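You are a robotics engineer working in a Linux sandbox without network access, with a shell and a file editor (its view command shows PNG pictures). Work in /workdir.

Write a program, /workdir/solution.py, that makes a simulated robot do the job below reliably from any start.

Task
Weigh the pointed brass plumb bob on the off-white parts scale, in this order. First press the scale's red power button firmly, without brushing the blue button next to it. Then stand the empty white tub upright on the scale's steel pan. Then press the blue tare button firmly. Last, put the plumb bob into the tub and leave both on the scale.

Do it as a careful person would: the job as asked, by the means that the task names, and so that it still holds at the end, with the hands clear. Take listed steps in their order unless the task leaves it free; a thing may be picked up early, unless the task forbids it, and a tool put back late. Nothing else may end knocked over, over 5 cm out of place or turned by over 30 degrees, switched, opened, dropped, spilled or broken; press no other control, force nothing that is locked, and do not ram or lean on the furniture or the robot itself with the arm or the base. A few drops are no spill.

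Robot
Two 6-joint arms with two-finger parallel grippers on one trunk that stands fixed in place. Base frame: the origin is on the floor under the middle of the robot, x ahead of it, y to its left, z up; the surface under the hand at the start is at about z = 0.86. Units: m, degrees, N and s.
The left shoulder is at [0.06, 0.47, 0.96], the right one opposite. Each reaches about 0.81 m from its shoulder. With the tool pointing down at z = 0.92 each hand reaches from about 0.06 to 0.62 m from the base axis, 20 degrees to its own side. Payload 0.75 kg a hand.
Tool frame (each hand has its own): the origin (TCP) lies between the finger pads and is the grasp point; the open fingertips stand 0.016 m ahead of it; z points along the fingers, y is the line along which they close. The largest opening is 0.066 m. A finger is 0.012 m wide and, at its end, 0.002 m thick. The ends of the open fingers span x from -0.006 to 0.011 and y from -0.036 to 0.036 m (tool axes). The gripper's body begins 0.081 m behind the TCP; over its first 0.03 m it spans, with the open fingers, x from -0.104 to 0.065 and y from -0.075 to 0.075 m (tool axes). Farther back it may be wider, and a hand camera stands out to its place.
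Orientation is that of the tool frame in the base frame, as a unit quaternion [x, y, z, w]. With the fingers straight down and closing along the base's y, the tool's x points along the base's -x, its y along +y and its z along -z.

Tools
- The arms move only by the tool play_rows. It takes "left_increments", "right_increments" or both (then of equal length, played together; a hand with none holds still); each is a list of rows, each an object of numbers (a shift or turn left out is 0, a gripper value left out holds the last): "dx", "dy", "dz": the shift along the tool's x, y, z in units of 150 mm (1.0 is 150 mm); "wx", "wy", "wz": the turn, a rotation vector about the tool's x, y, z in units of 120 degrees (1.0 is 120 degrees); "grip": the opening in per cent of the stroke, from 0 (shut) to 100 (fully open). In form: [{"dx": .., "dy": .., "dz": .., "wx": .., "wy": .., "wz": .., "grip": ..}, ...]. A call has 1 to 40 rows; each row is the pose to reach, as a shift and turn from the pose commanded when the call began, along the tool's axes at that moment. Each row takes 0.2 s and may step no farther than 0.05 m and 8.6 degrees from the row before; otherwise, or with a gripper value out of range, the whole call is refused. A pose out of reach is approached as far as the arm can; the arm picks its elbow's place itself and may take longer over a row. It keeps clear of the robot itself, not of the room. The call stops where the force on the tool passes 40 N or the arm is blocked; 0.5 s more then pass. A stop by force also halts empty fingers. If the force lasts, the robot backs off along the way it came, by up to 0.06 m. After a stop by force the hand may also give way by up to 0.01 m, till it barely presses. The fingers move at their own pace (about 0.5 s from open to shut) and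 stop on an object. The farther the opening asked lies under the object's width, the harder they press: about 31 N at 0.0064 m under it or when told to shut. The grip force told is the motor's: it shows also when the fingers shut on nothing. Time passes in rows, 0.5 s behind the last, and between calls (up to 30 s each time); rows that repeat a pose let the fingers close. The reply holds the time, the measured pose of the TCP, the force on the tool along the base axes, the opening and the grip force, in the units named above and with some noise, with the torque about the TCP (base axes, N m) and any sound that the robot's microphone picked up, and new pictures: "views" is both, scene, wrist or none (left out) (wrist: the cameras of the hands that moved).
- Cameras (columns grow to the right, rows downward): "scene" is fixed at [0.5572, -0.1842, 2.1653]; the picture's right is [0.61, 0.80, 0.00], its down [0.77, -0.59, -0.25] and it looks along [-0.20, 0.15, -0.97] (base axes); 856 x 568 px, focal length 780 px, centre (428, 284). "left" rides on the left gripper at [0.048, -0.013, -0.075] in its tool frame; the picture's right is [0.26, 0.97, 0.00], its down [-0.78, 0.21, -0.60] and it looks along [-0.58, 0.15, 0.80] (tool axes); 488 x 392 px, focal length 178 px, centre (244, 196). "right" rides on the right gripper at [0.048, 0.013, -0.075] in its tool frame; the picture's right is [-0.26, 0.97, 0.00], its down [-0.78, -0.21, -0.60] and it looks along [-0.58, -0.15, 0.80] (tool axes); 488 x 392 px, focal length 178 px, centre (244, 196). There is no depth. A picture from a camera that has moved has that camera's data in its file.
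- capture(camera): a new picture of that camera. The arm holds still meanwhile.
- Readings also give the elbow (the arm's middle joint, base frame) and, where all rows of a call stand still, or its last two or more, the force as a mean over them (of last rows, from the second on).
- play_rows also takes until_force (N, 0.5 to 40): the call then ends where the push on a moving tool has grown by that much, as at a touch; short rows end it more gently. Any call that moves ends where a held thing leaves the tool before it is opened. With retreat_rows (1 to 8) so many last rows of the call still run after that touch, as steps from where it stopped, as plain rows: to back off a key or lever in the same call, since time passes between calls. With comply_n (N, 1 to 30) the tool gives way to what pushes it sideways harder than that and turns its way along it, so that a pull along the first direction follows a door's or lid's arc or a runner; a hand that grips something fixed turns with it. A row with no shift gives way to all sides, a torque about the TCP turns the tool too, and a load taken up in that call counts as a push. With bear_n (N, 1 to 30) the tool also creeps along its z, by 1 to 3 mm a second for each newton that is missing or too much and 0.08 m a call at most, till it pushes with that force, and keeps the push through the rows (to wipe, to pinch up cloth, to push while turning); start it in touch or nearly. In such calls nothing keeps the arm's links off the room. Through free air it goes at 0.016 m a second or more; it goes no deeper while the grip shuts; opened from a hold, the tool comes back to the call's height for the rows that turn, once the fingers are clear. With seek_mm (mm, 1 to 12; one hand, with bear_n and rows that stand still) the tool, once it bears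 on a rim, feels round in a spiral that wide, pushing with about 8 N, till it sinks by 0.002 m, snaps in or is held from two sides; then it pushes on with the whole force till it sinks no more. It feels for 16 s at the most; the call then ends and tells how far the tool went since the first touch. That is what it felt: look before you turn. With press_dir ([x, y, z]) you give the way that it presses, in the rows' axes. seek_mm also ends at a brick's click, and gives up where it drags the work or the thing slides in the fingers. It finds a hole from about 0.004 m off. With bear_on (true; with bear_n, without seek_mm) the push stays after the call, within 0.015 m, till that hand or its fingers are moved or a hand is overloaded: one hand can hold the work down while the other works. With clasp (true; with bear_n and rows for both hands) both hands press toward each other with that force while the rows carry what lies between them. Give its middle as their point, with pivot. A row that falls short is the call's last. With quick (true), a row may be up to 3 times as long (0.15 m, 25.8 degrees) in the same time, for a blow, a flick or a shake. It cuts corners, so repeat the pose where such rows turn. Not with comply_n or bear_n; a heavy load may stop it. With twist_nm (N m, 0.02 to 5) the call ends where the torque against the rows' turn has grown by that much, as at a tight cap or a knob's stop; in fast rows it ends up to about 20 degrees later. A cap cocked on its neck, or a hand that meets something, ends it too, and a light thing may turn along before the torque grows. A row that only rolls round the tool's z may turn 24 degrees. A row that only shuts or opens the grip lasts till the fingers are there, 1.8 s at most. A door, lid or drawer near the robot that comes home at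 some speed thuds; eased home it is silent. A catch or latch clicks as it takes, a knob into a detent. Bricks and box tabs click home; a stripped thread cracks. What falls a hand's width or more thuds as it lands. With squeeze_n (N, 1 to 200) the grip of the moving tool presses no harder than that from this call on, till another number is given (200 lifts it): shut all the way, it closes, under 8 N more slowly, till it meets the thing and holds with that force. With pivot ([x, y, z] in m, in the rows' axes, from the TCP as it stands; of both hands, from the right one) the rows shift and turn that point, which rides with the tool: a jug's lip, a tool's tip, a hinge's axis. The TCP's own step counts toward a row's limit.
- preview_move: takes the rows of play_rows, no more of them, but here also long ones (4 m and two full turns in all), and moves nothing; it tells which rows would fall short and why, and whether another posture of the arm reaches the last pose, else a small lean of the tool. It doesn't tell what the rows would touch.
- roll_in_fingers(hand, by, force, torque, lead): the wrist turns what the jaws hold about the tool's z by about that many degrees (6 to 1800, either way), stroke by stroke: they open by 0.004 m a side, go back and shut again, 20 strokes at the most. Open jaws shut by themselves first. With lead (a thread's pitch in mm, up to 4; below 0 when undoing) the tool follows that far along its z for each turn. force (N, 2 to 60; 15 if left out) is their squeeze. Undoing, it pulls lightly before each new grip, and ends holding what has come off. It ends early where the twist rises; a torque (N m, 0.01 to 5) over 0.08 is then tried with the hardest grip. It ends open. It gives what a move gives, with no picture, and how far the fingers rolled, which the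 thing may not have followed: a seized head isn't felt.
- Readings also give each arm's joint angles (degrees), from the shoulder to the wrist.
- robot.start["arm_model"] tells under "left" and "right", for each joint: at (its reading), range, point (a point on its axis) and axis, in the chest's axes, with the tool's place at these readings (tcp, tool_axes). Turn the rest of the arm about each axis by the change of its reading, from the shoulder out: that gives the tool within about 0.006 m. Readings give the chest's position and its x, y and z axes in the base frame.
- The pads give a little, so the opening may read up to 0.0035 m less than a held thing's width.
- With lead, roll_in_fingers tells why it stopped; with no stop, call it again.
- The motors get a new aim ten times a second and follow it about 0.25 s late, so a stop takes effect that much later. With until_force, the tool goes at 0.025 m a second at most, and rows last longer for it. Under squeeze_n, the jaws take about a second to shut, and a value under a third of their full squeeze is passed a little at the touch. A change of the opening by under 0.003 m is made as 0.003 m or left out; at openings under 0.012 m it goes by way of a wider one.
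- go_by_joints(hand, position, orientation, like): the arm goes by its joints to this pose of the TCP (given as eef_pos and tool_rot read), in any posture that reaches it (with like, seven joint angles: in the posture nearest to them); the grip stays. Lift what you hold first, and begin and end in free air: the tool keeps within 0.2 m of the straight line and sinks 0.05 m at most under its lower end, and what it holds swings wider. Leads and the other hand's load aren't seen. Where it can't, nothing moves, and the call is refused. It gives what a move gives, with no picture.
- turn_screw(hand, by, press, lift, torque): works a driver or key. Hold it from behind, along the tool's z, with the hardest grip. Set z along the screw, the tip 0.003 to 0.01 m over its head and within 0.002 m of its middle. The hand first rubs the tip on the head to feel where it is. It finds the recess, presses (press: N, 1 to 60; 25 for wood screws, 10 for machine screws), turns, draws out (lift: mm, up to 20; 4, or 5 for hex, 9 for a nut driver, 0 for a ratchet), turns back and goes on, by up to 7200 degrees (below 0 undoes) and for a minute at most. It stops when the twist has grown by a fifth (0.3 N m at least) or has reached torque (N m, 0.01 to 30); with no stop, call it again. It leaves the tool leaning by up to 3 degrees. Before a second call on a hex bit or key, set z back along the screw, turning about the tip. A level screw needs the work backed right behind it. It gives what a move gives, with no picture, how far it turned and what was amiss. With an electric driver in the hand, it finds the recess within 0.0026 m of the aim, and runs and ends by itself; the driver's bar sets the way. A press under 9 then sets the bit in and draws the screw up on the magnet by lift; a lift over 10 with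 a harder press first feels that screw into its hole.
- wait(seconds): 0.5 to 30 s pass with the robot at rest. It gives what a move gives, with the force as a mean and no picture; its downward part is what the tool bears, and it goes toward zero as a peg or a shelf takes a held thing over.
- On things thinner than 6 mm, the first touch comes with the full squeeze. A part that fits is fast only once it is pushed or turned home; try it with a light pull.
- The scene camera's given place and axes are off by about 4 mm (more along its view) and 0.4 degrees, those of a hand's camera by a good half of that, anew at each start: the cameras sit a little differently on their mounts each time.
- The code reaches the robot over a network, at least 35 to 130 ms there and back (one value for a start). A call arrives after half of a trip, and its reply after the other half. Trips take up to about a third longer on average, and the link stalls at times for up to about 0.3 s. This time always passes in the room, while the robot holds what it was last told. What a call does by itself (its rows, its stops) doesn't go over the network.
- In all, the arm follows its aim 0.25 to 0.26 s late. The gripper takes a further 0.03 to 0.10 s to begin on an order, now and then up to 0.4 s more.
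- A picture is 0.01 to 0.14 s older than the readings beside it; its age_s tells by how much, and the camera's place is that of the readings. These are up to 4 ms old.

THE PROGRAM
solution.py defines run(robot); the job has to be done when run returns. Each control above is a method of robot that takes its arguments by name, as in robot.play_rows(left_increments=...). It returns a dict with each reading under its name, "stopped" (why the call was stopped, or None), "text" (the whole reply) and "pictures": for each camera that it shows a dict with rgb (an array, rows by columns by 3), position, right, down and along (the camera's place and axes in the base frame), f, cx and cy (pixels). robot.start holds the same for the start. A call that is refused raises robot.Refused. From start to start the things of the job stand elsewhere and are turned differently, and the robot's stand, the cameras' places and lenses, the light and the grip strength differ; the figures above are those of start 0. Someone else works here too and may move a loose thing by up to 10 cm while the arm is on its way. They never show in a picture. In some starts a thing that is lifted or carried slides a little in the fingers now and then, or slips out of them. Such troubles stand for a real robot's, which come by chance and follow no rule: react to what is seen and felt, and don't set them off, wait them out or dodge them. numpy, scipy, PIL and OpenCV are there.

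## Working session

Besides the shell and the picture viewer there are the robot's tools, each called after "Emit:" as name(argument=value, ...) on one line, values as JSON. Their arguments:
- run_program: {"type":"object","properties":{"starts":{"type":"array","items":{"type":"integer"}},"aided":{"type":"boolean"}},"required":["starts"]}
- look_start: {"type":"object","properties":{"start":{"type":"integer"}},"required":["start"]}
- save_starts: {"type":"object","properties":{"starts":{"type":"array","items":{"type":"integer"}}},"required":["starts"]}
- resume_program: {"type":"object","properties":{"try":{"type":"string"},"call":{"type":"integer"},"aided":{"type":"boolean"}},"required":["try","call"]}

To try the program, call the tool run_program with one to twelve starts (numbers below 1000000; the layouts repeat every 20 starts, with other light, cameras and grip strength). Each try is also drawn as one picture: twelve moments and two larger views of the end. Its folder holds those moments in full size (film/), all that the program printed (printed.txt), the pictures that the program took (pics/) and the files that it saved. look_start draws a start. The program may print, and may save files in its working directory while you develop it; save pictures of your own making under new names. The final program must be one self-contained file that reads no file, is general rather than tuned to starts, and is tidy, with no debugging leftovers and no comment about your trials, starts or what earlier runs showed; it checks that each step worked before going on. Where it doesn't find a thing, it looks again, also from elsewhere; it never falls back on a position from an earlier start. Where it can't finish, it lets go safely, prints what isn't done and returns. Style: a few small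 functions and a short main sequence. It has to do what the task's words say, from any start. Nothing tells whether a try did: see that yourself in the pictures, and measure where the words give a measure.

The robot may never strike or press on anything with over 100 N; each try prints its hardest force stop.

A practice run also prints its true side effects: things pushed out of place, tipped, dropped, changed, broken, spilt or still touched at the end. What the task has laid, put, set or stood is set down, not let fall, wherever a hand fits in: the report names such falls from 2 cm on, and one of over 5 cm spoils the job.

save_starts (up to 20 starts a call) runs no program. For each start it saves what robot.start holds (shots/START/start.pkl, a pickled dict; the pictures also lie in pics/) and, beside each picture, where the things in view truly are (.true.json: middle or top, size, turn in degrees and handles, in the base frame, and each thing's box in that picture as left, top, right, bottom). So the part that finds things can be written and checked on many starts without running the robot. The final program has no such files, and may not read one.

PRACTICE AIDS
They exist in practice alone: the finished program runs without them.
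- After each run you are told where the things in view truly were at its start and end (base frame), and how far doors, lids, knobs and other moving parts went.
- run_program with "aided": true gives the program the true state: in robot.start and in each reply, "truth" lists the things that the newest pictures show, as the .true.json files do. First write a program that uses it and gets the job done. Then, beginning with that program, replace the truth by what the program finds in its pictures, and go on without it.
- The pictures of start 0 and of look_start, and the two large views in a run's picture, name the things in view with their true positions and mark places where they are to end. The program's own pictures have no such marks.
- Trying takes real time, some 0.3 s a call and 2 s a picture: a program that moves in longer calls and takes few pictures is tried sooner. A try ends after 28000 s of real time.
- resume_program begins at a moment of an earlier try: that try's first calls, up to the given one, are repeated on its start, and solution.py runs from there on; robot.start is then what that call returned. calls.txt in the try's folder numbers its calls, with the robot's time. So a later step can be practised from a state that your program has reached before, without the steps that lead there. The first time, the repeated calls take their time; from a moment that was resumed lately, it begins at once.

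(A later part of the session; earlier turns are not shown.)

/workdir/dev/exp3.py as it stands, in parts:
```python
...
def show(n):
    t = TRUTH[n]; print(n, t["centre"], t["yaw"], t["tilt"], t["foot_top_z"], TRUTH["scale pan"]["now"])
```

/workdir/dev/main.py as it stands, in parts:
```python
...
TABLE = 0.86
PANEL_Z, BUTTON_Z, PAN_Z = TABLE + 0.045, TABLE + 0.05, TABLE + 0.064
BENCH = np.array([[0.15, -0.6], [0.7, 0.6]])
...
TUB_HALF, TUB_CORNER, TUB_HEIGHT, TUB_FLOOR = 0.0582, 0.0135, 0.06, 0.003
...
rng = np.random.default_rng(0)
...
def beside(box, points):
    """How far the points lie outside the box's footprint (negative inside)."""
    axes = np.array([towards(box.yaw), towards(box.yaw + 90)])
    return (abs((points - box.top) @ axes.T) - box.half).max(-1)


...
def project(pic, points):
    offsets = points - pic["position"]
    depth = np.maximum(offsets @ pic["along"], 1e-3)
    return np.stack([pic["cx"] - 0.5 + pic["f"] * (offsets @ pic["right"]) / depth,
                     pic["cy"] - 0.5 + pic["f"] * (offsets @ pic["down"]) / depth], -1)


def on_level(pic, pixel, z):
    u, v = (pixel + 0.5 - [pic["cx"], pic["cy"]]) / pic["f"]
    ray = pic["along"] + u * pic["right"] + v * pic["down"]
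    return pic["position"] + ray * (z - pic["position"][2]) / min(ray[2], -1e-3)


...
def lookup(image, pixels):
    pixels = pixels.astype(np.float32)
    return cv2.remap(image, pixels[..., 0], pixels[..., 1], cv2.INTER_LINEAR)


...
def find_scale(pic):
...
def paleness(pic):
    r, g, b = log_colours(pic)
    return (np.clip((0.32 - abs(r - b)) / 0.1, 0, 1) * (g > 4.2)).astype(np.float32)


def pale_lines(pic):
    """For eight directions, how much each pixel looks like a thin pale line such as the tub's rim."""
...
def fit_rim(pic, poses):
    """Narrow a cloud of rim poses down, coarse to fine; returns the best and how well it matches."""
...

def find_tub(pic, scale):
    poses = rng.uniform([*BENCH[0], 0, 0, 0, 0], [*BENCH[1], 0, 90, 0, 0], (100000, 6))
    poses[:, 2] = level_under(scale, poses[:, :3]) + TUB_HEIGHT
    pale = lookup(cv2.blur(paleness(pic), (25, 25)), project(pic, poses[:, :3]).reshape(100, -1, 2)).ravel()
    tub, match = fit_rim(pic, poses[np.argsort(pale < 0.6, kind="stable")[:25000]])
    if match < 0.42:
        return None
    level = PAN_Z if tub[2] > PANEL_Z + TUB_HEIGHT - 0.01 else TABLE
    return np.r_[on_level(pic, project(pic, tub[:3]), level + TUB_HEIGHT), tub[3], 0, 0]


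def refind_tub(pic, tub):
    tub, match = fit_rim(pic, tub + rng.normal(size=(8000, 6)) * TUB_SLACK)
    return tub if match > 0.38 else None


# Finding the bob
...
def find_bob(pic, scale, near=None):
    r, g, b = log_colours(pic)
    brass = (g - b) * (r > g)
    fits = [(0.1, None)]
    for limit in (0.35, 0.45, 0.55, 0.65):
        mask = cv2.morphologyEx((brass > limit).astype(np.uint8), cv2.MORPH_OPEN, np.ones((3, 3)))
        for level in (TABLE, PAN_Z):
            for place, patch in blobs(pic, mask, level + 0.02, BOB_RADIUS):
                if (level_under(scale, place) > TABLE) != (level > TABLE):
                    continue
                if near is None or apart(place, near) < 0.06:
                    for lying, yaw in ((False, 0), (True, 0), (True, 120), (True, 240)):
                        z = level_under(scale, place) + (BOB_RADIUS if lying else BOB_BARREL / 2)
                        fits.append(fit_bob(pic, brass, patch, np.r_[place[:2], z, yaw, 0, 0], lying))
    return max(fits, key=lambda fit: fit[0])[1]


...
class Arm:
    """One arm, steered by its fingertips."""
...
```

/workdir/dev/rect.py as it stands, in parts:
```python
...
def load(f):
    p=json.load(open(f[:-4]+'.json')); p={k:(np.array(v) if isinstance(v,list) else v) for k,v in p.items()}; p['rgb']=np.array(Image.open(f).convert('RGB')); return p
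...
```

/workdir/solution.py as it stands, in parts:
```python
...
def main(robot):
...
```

```bash
cd /workdir; python3 - <<'E'
s=open('dev/main.py').read()
a=s.index('def find_tub('); b=s.index('def refind_tub(')
s=s[:a]+'''def find_tub(pic, scale):
    """The tub standing on the pan or on the table, whichever matches better."""
    pale = cv2.blur(paleness(pic), (25, 25))
    fits = [(None, 0.42)]
    for level, area in ((PAN_Z, scale.pan.top[:2] + [[-0.09], [0.09]]), (TABLE, BENCH)):
        rim_z = level + TUB_HEIGHT
        poses = rng.uniform([*area[0], rim_z, 0, 0, 0], [*area[1], rim_z, 90, 0, 0], (100000, 6))
        likely = lookup(pale, project(pic, poses[:, :3]).reshape(100, -1, 2)).ravel() > 0.6
        likely &= (beside(scale.body, poses[:, :3]) > 0.04) == (level == TABLE)
        if likely.any():
            tub, match = fit_rim(pic, rng.choice(poses[likely], 20000))
            fits.append((np.r_[on_level(pic, project(pic, tub[:3]), rim_z), tub[3], 0, 0], match))
    return max(fits, key=lambda fit: fit[1])[0]


'''+s[b:]
s=s.replace("fits = [(0.1, None)]","fits = [(0.0, None)]")
open('dev/main.py','w').write(s)
E
cat > dev/wrap.py <<'E'


# ---- development logging (not part of the final program)
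import sys as _sys, traceback as _tb
np.set_printoptions(precision=4, suppress=True, linewidth=200)
_log = None
def _p(*a): print(*a, file=_log, flush=True)
def _wrap(name, show):
    f = globals()[name]
    def g(*a, **k):
        r = f(*a, **k); _p(" ", name, show(a, r)); return r
    globals()[name] = g
_wrap("fit_rim", lambda a, r: f"{r[0]} {r[1]:.2f}")
_wrap("find_bob", lambda a, r: r)
_wrap("find_scale", lambda a, r: r and f"red {r.red} pan {r.pan.top} yaw {r.pan.yaw:.1f} digits {r.digits}")
_wrap("tub_goal", lambda a, r: f"{r} bias {a[0].bias}")
_wrap("clearest_way", lambda a, r: r)
_wrap("button_places", lambda a, r: f"{a[1]} {r}")
_play = Arm.play
_n = [0]
def _pl(self, rows, **k):
    try:
        r = _play(self, rows, **k)
    except Exception as e:
        _p("EXC", self.side, self.tip, self.width, repr(e)[:300]); raise
    fr = _sys._getframe(1); who = []
    while fr and len(who) < 3: who.append(fr.f_code.co_name); fr = fr.f_back
    aim = _sys._getframe(1).f_locals.get("point")
    _p(f"{r['time']:.1f}", self.side[0], "<".join(who), len(rows), self.tip, "" if aim is None else f"err {((self.tip - aim) * 1000).round(1)}", "w", self.width, "F", r[self.side + "_force"], r.get("heard") or "")
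    return r
Arm.play = _pl
_run = run
def run(robot):
    global _log
    _log = open("out.txt", "w")
    try: _run(robot)
    except Exception: print(_tb.format_exc()); raise
E
cat dev/main.py dev/wrap.py > solution.py; python3 dev/test_all.py scene_tub scene_end | cut -c1-100
```

```text
start16 tub dig 2 pan [4.6 1.5] tub [5.7 2.5 0. ] 0.38 bob [4.4 3.2 0.2] U0.33 L0.02 bad-0.76 2.0s
start16 end dig 3 pan [4.6 1.8] tub [5.6 2.1 1. ] 0.37 bob [ 6.   4.4 -4. ] U0.19 L-0.20 bad-0.73 1.
_start0 tub dig 2 pan [ 4.4 -6.5] tub [ 4.6 -5.1  0. ] 0.31 bob [ 4.6 -6.2  0. ] U0.42 L0.04 bad-1.3
start10 tub dig 0 pan [-2.1 -0.3] tub [-0.2  1.8  0. ] 0.34 bob [-1.9  1.2  0.1] U0.44 L-0.11 bad-9.
start10 end dig 0 pan [-1.9 -0.8] tub [-0.2  1.7  1. ] 0.36 bob [-2.8 -2.7 -5.1] U0.22 L-0.33 bad-1.
start14 tub dig 2 pan [3.  4.9] tub [2.1 5.2 0. ] 0.45 bob [ 1.5  4.8 -0.5] U0.44 L-0.02 bad-0.73 1.
start14 end dig 3 pan [3.3 4.7] tub [2.  5.9 1. ] 0.45 bob [ 3.8  5.1 -3.8] U0.34 L-0.16 bad-1.01 2.
_start2 tub dig 2 pan [5.2 0.1] tub [ 6.2 -0.3  0. ] 0.35 bob [ 4.1  1.5 -0.6] U0.42 L0.03 bad-2.61 
_start2 end dig 3 pan [ 5.3 -0.1] tub None 0.35 bob [ 3.8  0.2 -4.6] U0.33 L-0.34 bad-2.49 1.9s
_start3 tub dig 2 pan [-15.4   0.2] tub [-14.2  -0.1   0. ] 0.36 bob [-16.7  -1.5   0.2] U0.40 L0.02
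_start3 end dig 3 pan [-15.1  -0.2] tub [-14.   -1.1   1. ] 0.36 bob [-17.   -0.5  -4.4] U0.25 L-0.5
_start4 tub dig 2 pan [6.6 1.6] tub [ 7.8  2.7 -0. ] 0.32 bob [ 8.9  3.3 -0.4] U0.46 L0.10 bad-0.60 
_start5 tub dig 2 pan [-3.1  6. ] tub [-0.7  5.4  0. ] 0.27 bob [-4.2  8.6 -0.7] U0.43 L0.08 bad-0.5
_start5 end dig 3 pan [-3.1  5.8] tub [-0.8  5.3  1. ] 0.27 bob [-3.1  6.8 -4.4] U0.21 L-0.28 bad-0.
_start6 tub dig 0 pan [-6.7 -7.1] tub [-6.5 -6.7  0. ] 0.40 bob [-6.8 -8.4  0.1] U0.36 L-0.08 bad-0.
_start6 end dig 0 pan [-6.7 -6.9] tub [-6.7 -7.2  0. ] 0.40 bob [-6.8 -7.8 -0.5] U0.34 L-0.13 bad-0.
_start7 tub dig 2 pan [-1.4  0.8] tub [0.  1.3 0. ] 0.42 bob [-3.4  0.9 -0.5] U0.39 L-0.14 bad-8.93 
_start7 end dig 3 pan [-1.6  0.8] tub [-0.6  1.7  0. ] 0.40 bob [-3.4 -0.6 -5.8] U0.10 L-0.61 bad-8.
_start8 tub dig 2 pan [ 1.6 -4. ] tub [ 3.1 -2.7  0. ] 0.45 bob [ 2.6 -2.4 -0.1] U0.43 L0.08 bad-0.6
_start8 end dig 3 pan [ 1.6 -4. ] tub [ 2.8 -2.8  1. ] 0.45 bob [ 2.7 -2.6 -4.3] U0.27 L-0.27 bad-0.
_start9 tub dig 2 pan [-3.   4.9] tub [-1.9  5.8  0. ] 0.42 bob [-4.7  4.7  0.2] U0.44 L-0.04 bad-1.
_start9 end dig 3 pan [-3.   4.9] tub [-2.2  5.   1. ] 0.42 bob [-1.4  3.5 -4.6] U0.24 L-0.57 bad-0.
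```

Emit:
run_program(starts=[42])

```text
start 42: the program ran to its end; ended at 136 s after 90 calls; force stops 0; side effects: none; picture: runs/009_start42/film.png
truly, at the start (base frame, m): scale power button middle [0.25, 0.065, 0.908], slid to -0.0 (shut 0.0, open 0.003); weighing tub middle [0.347, -0.269, 0.89], turned -39.0 degrees; scale top [0.385, 0.1, 0.924], turned -90.0 degrees; scale tare button middle [0.25, 0.022, 0.908], slid to -0.0 (shut 0.0, open 0.003); plumb bob middle [0.331, 0.382, 0.885], turned 122.0 degrees; scale pan middle [0.385, 0.1, 0.921], slid to -0.0 (shut -0.002, open 0.01); parts scale middle [0.35, 0.1, 0.882], turned -90.0 degrees; pine offcut middle [0.57, -0.12, 0.879], turned -88.0 degrees; filled panel middle [0.615, 0.11, 0.869], turned -90.0 degrees; subfloor sample middle [0.57, -0.23, 0.879], turned -90.0 degrees
truly, at the end (base frame, m): scale power button middle [0.25, 0.066, 0.908], slid to -0.0 (shut 0.0, open 0.003); weighing tub middle [0.38, 0.105, 0.953], turned -77.0 degrees; scale top [0.385, 0.1, 0.924], turned -90.0 degrees; scale tare button middle [0.25, 0.023, 0.908], slid to -0.0 (shut 0.0, open 0.003); plumb bob middle [0.384, 0.107, 0.952], turned 30.0 degrees; index card middle [0.53, -0.75, 0.861], turned -90.0 degrees; tags bin middle [0.56, -0.58, 0.88], turned 0.0 degrees; marked drawer front middle [0.55, 0.48, 0.869], turned -88.0 degrees
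truly, parts that move: scale power button slides from 0 (shut) to 3 (open) mm: -0 at the start, -0 to 3 on the way, -0 at the end; scale tare button slides from 0 (shut) to 3 (open) mm: -0 at the start, -0 to 3 on the way, -0 at the end; scale pan slides from -2 (shut) to 10 (open) mm: -0 at the start, -0 to 1 on the way, 0.4 at the end
Done: the bob is in the tub on the tared scale.
```

View /workdir/runs/009_start42/film.png

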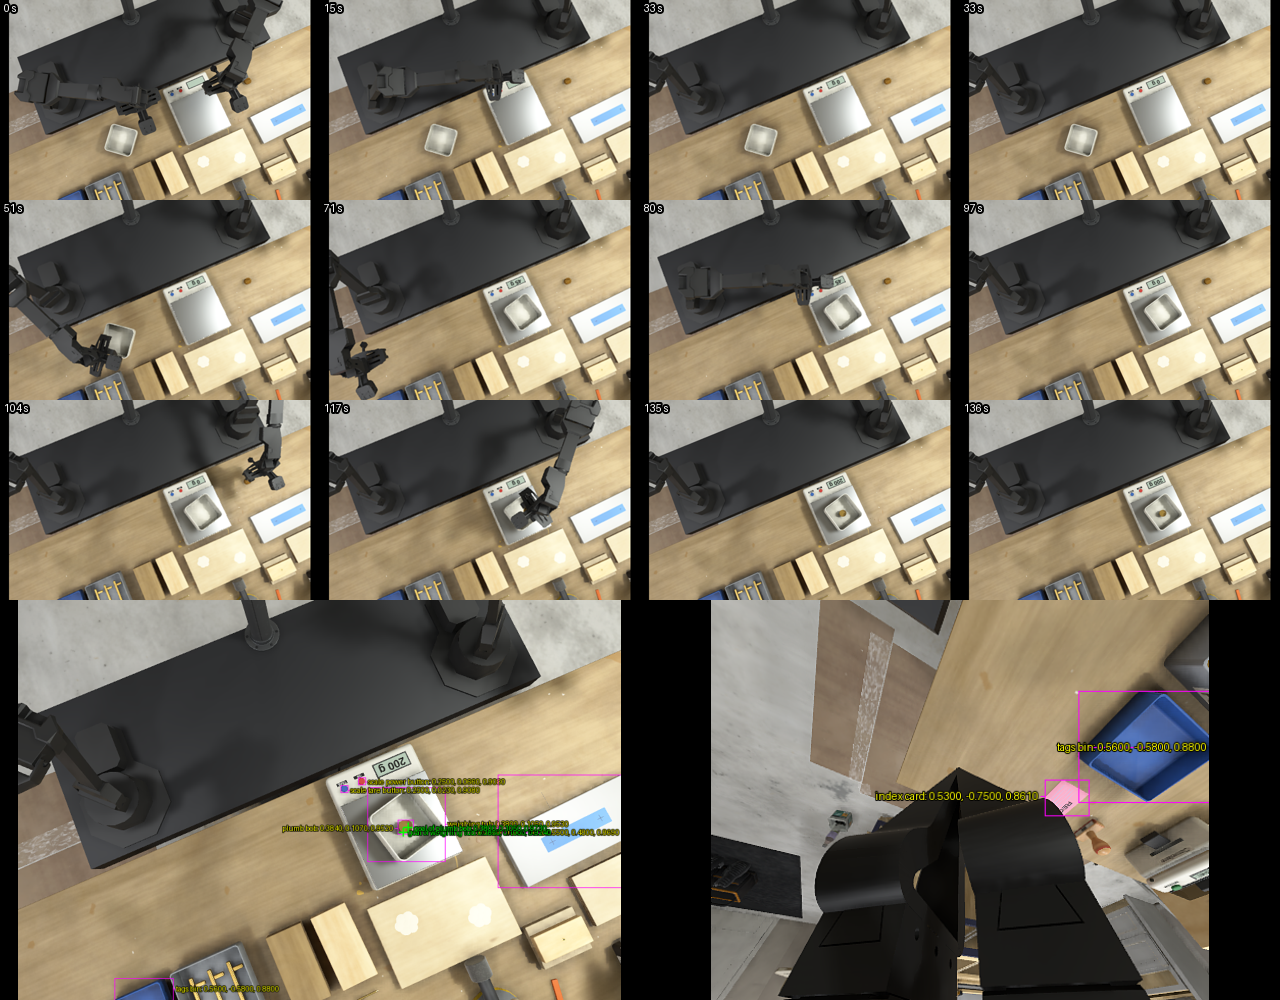

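```bash
cd /workdir; cut -c1-170 runs/009_start42/out.txt | grep -v "park<\|ready<"
```

```text
  button_places red [array([0.2436, 0.0635, 0.909 ])]
  button_places blue [array([0.2436, 0.0204, 0.909 ])]
  find_scale red [0.2436 0.0635 0.909 ] pan [0.3786 0.0984 0.924 ] yaw -0.0 digits 0
15.4 r go<close_in<press 18 [0.2384 0.0383 1.0093] err [ 2.3 -3.5 -7.3] w 0.0 F [-7.0, -22.2, -9.6] 
  button_places red [array([0.2521, 0.0679, 0.909 ])]
16.5 r go<close_in<press 2 [0.2459 0.0592 0.9725] err [-2.1  3.1  4.8] w 0.0 F [-0.4, 0.5, 4.8] 
  button_places red [array([0.2534, 0.0677, 0.909 ])]
17.5 r go<close_in<press 1 [0.2508 0.0621 0.9442] err [-0.2  1.3  1. ] w 0.0 F [0.9, 3.6, 5.7] 
  button_places red [array([0.2535, 0.0679, 0.909 ])]
18.6 r go<press<advance 2 [0.2528 0.0667 0.9239] err [-0.8 -1.2 -3.1] w 0.0 F [-2.9, -9.1, 0.7] 
19.4 r go<press<advance 1 [0.2536 0.0674 0.9235] err [ 0.1 -0.5 -3.5] w 0.0 F [-3.6, -8.9, 0.9] 
20.3 r go<press<advance 1 [0.2538 0.0671 0.9236] err [ 0.3 -0.8 -3.4] w 0.0 F [-7.8, -19.8, -4.0] 
21.1 r go<press<advance 1 [0.2547 0.0683 0.9274] err [1.2 0.4 0.4] w 0.0 F [-4.8, -13.0, -2.3] 
24.7 r bear<<genexpr><press 15 [0.256  0.0713 0.9104]  w 0.0 F [2.6, 6.7, 15.3] click
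26.7 r go<rise<park 7 [0.2576 0.0726 1.0148] err [  1.6   1.3 -35.2] w 0.0 F [0.1, -1.2, -7.3] 
27.8 r go<rise<park 2 [0.2563 0.0715 1.0478] err [ 0.3  0.2 -2.2] w 0.0 F [0.0, -0.2, -9.0] 
  button_places red [array([0.2436, 0.0638, 0.909 ])]
  button_places blue [array([0.2435, 0.021 , 0.909 ])]
  find_scale red [0.2436 0.0638 0.909 ] pan [0.3786 0.0988 0.924 ] yaw -0.0 digits 1
  fit_rim [ 0.4136  0.0446  0.9843 90.6459  0.7825 -0.375 ] 0.30
  fit_rim [ 0.3409 -0.2692  0.9143 50.9641  0.5264  0.789 ] 0.86
  tub_goal Grasp(point=array([0.4055, 0.0475, 0.9602]), heading=np.float64(14.989287848390006), lean=28) bias [0.0099 0.0044 0.    ]
39.4 r go<close_in<move_tub 9 [ 0.3529 -0.3526  1.0196] err [ 4.4 -1.  -1.4] w 0.0415 F [9.7, 0.9, 4.4] 
  fit_rim [ 0.3482 -0.2662  0.9212 52.6032  0.0784 -0.212 ] 0.88
41.2 r go<close_in<move_tub 3 [ 0.3753 -0.327   0.9762] err [ 0.3 -0.1  6.9] w 0.0415 F [1.0, -1.1, 6.1] 
  fit_rim [ 0.3494 -0.2666  0.9196 52.674   1.4524  1.6138] 0.80
43.0 r go<close_in<move_tub 2 [ 0.3861 -0.3127  0.9334] err [ 0.2  1.2 -1.1] w 0.0415 F [0.4, -0.6, 6.6] 
  fit_rim [ 0.3494 -0.2664  0.9187 53.8695  0.4925  2.1731] 0.64
44.9 r go<take<move_tub 3 [ 0.397  -0.2968  0.8919] err [-2.2 -0.8 -2.2] w 0.0415 F [-3.8, -2.2, 4.5] 
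45.7 r go<take<move_tub 1 [ 0.3985 -0.2961  0.8923] err [-0.8 -0.1 -1.8] w 0.0415 F [-3.8, -2.3, 3.1] 
48.3 r take<move_tub<advance 1 [ 0.3988 -0.2958  0.8924]  w 0.0021 F [-4.8, -3.2, 2.1] 
50.7 r go<rise<move_tub 6 [ 0.3983 -0.2963  0.9837] err [ -0.5  -0.5 -12.6] w 0.0021 F [1.6, -0.1, -10.6] 
54.9 r go<lower<move_tub 18 [0.4059 0.0469 1.0032] err [ 0.4 -0.6 11.8] w 0.0021 F [-12.5, -26.3, -8.1] 
55.8 r go<lower<move_tub 1 [0.4059 0.0489 0.9955] err [0.4 1.4 4.2] w 0.0021 F [-3.5, -7.1, 1.0] 
56.8 r go<lower<move_tub 2 [0.405  0.0487 0.9753] err [-0.5  1.3  2. ] w 0.0021 F [1.1, 4.0, 6.4] 
59.9 r bear<lower<move_tub 12 [0.4057 0.0485 0.9567]  w 0.0021 F [6.4, 11.0, 8.1] 
62.9 r bear<lower<move_tub 12 [0.4061 0.0488 0.9565]  w 0.0021 F [-6.3, -13.4, -0.9] 
64.3 r release<move_tub<advance 1 [0.4065 0.0485 0.9578]  w 0.0261 F [-3.1, -8.2, -3.0] 
65.9 r go<rise<park 5 [0.407  0.05   1.0211] err [  0.6   1.5 -28.9] w 0.0261 F [1.2, 0.6, -8.6] 
67.0 r go<rise<park 2 [0.4058 0.0491 1.0504] err [-0.6  0.6  0.4] w 0.0261 F [2.7, 3.2, -5.7] 
  button_places red [array([0.2436, 0.0638, 0.909 ])]
  button_places blue [array([0.2435, 0.021 , 0.909 ])]
  find_scale red [0.2436 0.0638 0.909 ] pan [0.3786 0.0988 0.924 ] yaw -0.0 digits 2
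  fit_rim [ 0.3737  0.1033  0.9901 12.6525  1.966  -1.6281] 0.64
  fit_rim [ 0.5232 -0.3878  0.9158  1.3513  1.4896 -0.9307] 0.39
80.4 r go<close_in<press 17 [ 0.2391 -0.0034  1.01  ] err [ 3.6 -3.  -6.6] w 0.0 F [-7.3, -17.1, -7.5] 
  button_places blue [array([0.252 , 0.0249, 0.909 ]), array([0.4864, 0.3933, 0.909 ])]
81.6 r go<close_in<press 2 [0.2467 0.0167 0.9737] err [-0.9  3.4  6. ] w 0.0 F [1.1, 2.5, 6.4] 
  button_places blue [array([0.2532, 0.025 , 0.909 ]), array([0.4802, 0.4046, 0.909 ])]
82.7 r go<close_in<press 2 [0.2496 0.0187 0.9431] err [-1.   0.6 -0.1] w 0.0 F [0.8, 3.0, 5.1] 
  button_places blue [array([0.2535, 0.0249, 0.909 ])]
83.9 r go<press<advance 2 [0.2529 0.0228 0.9243] err [-0.5 -2.1 -2.7] w 0.0 F [-3.4, -6.8, 2.6] 
84.7 r go<press<advance 1 [0.2539 0.0239 0.9243] err [ 0.4 -1.  -2.7] w 0.0 F [-5.8, -11.6, -0.1] 
88.3 r bear<<genexpr><press 15 [0.2551 0.0272 0.9102]  w 0.0 F [0.6, 2.2, 19.1] click
90.3 r go<rise<park 7 [0.2553 0.0271 1.0308] err [  0.2  -0.1 -19.2] w 0.0 F [-7.3, -18.5, -8.6] 
91.2 r go<rise<park 1 [0.2556 0.027  1.0516] err [ 0.5 -0.2  1.6] w 0.0 F [-5.3, -13.4, -6.6] 
  button_places red [array([0.2435, 0.0641, 0.909 ])]
  button_places blue [array([0.2435, 0.0213, 0.909 ])]
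  find_scale red [0.2435 0.0641 0.909 ] pan [0.3785 0.0992 0.924 ] yaw 0.0 digits 1
  fit_rim [ 0.374   0.1033  0.9895 13.0414  2.2831 -0.826 ] 0.64
  fit_rim [ 0.5235 -0.3885  0.9137  1.4133  1.3607 -1.6648] 0.39
  find_bob Bob(pose=array([ 0.3236,  0.381 ,  0.8683, -3.0685,  3.2458,  0.7471]), lying=False)
  clearest_way (np.float64(1.3686772521227972), 10)
102.5 l go<close_in<move_bob 5 [0.3089 0.3797 0.9918] err [ 6.6 -0.9 -0.6] w 0.05 F [10.6, -3.9, 4.1] 
  find_bob Bob(pose=array([ 0.337 ,  0.3862,  0.8666, -8.6906, -0.2503, -2.9671]), lying=False)
104.1 l go<close_in<move_bob 3 [0.3275 0.384  0.9284] err [-0.2 -1.9  6.7] w 0.05 F [0.7, -1.1, 6.6] 
  find_bob Bob(pose=array([ 0.3347,  0.3841,  0.8681,  0.7489,  0.9469, -1.8379]), lying=False)
105.4 l go<close_in<move_bob 2 [0.3313 0.3834 0.8884] err [-0.2 -0.6 -0.4] w 0.05 F [0.2, -0.6, 5.7] 
  find_bob Bob(pose=array([ 0.3346,  0.3829,  0.8674,  0.0117,  1.5899, -0.6193]), lying=False)
106.8 l go<take<move_bob 2 [0.3357 0.3834 0.8631] err [-0.2  0.5 -0.4] w 0.05 F [1.5, -1.5, 6.2] 
108.3 l take<move_bob<advance 1 [0.3363 0.3851 0.8623]  w 0.0289 F [-0.1, -1.0, 0.5] 
110.8 l go<rise<move_bob 9 [0.335  0.3853 1.0098] err [ -1.2   0.3 -14.2] w 0.0288 F [0.9, -1.6, -9.4] 
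113.8 l go<close_in<move_bob 12 [0.3738 0.109  1.0517] err [-0.   3.4 10.1] w 0.0288 F [-12.0, 14.3, -11.2] 
114.6 l go<close_in<move_bob 1 [0.3734 0.1046 1.0437] err [-0.3 -1.1  2.1] w 0.0288 F [-9.8, 11.2, -6.8] 
  fit_rim [ 0.3834  0.1058  0.9842 12.6033  0.7216  0.5189] 0.55
116.0 l go<close_in<move_bob 1 [0.3833 0.1034 1.0343] err [ 0.3 -2.6  2.3] w 0.0288 F [-0.3, -0.5, 3.5] 
  fit_rim [ 0.3805  0.1056  0.9848 10.1431  0.1746 -4.4601] 0.45
117.4 l go<lower<move_bob 1 [0.3842 0.1039 1.0304] err [-0.9  1.2 -3.9] w 0.0287 F [-13.7, 13.0, -9.4] 
119.2 l go<lower<move_bob 6 [0.3871 0.1003 0.9512] err [ 2.  -2.3  4.9] w 0.0286 F [1.9, -1.8, 3.7] 
120.0 l go<lower<move_bob 1 [0.3847 0.103  0.9415] err [-0.4  0.4 -4.8] w 0.0286 F [4.0, -5.0, 3.6] 
123.0 l bear<lower<move_bob 12 [0.3854 0.1026 0.9296]  w 0.0286 F [2.4, -2.4, 7.7] 
126.0 l bear<lower<move_bob 12 [0.3855 0.1022 0.9292]  w 0.0286 F [1.9, -2.7, 5.1] 
127.5 l release<move_bob<advance 1 [0.386  0.1018 0.9294]  w 0.0396 F [5.2, -6.0, 4.4] 
129.5 l go<rise<park 7 [0.385  0.1018 1.0371] err [ -1.1   0.  -12.9] w 0.0396 F [-6.1, 5.8, -7.9] 
  button_places red [array([0.2435, 0.0641, 0.909 ])]
  button_places blue [array([0.2437, 0.0213, 0.909 ])]
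  find_scale red [0.2435 0.0641 0.909 ] pan [0.3783 0.0998 0.924 ] yaw 0.3 digits 3
  fit_rim [ 0.3741  0.1035  0.9878 13.1043  2.3882 -0.9404] 0.67
  fit_rim [ 0.5233 -0.3883  0.9143  1.1598  1.1612 -0.901 ] 0.39
  find_bob Bob(pose=array([  0.3771,   0.1068,   0.9315, -16.6949,   9.7096,  -0.1309]), lying=False)
```

```bash
cd /workdir; cat > dev/t.py <<'E'
import sys,pickle,glob; sys.path.insert(0,'dev')
import main as M, numpy as np, cv2
tiles=[]
for d in ['runs/006_start2','runs/005_start16','runs/006_start8']:
    for r in pickle.load(open(d+'/log.pkl','rb')):
        if r['tag']!='scene_end': continue
        pic=r['pic']; sc=M.find_scale(pic); T=r['truth']; t=T['weighing tub']
        g=np.r_[np.array(t['centre'])+[0,0,.03]+sc.pan.top-T['scale']['top'],t['yaw'],0,0]
        print(d,[round(M.fit_rim(pic,g+M.rng.normal(size=(8000,6))*M.TUB_SLACK*.2)[1],2) for _ in range(2)])
        c=M.project(pic,g[:3]).astype(int); sl=np.s_[c[1]-80:c[1]+80,c[0]-80:c[0]+80]
        L=np.max(M.pale_lines(pic),0)
        a=cv2.resize(pic['rgb'][sl],None,fx=2.5,fy=2.5,interpolation=cv2.INTER_CUBIC); b=cv2.resize(np.repeat((L[sl]*255).astype(np.uint8)[...,None],3,2),None,fx=2.5,fy=2.5)
        tiles.append(np.vstack([a,b]))
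cv2.imwrite('pics/v.png',np.hstack(tiles)[...,::-1])
E
python3 dev/t.py
```

```text
runs/006_start2 [np.float32(0.8), np.float32(0.8)]
runs/005_start16 [np.float32(0.53), np.float32(0.53)]
runs/006_start8 [np.float32(0.65), np.float32(0.66)]
```

View /workdir/pics/v.png

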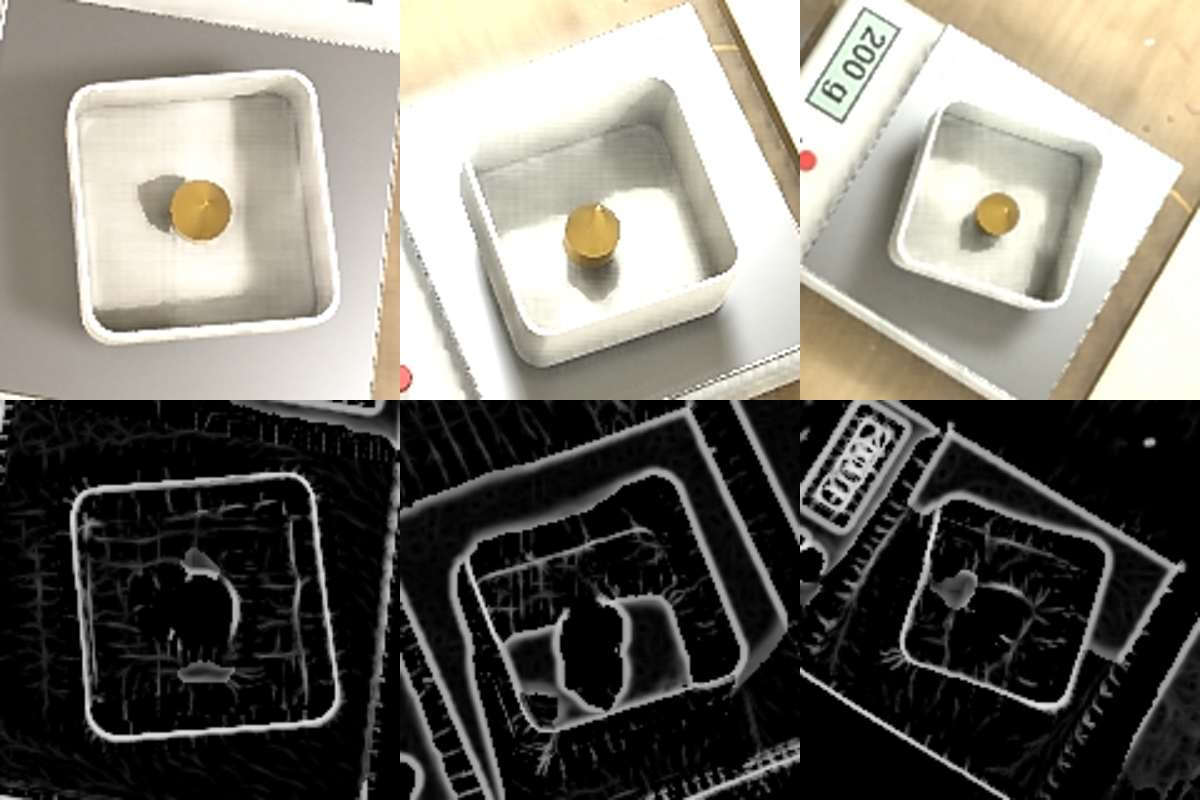

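```bash
cd /workdir; python3 - <<'E'
s=open('dev/main.py').read()
a=s.index('def find_tub('); b=s.index('def refind_tub(')
s=s[:a]+'''def find_tub(pic, scale):
    """The tub standing on the pan or on the table, whichever matches better."""
    pale = cv2.blur(paleness(pic), (41, 41))
    fits = [(None, 0)]
    for level, area, needed in ((PAN_Z, scale.pan.top[:2] + [[-0.09], [0.09]], 0.42), (TABLE, BENCH, 0.55)):
        rim_z = level + TUB_HEIGHT
        poses = rng.uniform([*area[0], rim_z, 0, 0, 0], [*area[1], rim_z, 90, 0, 0], (100000, 6))
        likely = lookup(pale, project(pic, poses[:, :3]).reshape(100, -1, 2)).ravel() > 0.4
        likely &= (beside(scale.body, poses[:, :3]) > 0.04) == (level == TABLE)
        if likely.any():
            tub, match = fit_rim(pic, rng.choice(poses[likely], 20000))
            fits.append((np.r_[on_level(pic, project(pic, tub[:3]), rim_z), tub[3], 0, 0], match - needed))
    return max(fits, key=lambda fit: fit[1])[0]


'''+s[b:]
open('dev/main.py','w').write(s)
E
cat dev/main.py dev/wrap.py > solution.py; python3 dev/test_all.py scene_start scene_end | grep -c None
cat > dev/summ.py <<'E'
import sys,glob,re
for d in sorted(sum([glob.glob(f'runs/{a}_*') for a in sys.argv[1:]],[]),key=lambda d:(d[:8],int(d.split('start')[1]))):
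    L=open(d+'/out.txt').read().splitlines()
    rims=[l.split()[-1] for i,l in enumerate(L) if 'fit_rim' in l and 'close_in' in L[i-1]]
    scn=[l.split()[-1] for i,l in enumerate(L) if 'fit_rim' in l and 'close_in' not in L[i-1]]
    dig=''.join(l.split()[-1][0] for l in L if 'find_scale' in l)
    print(d[5:],'dig',dig,'hand',*[r[2:] for r in rims],'| scene',*[r[2:] for r in scn],'|',open(d+'/printed.txt').read().replace('\n',' ').replace('Looking again:','LA:')[:400].replace('Done: the bob is in the tub on the tared scale.','DONE'))
E
```

```text
0
```

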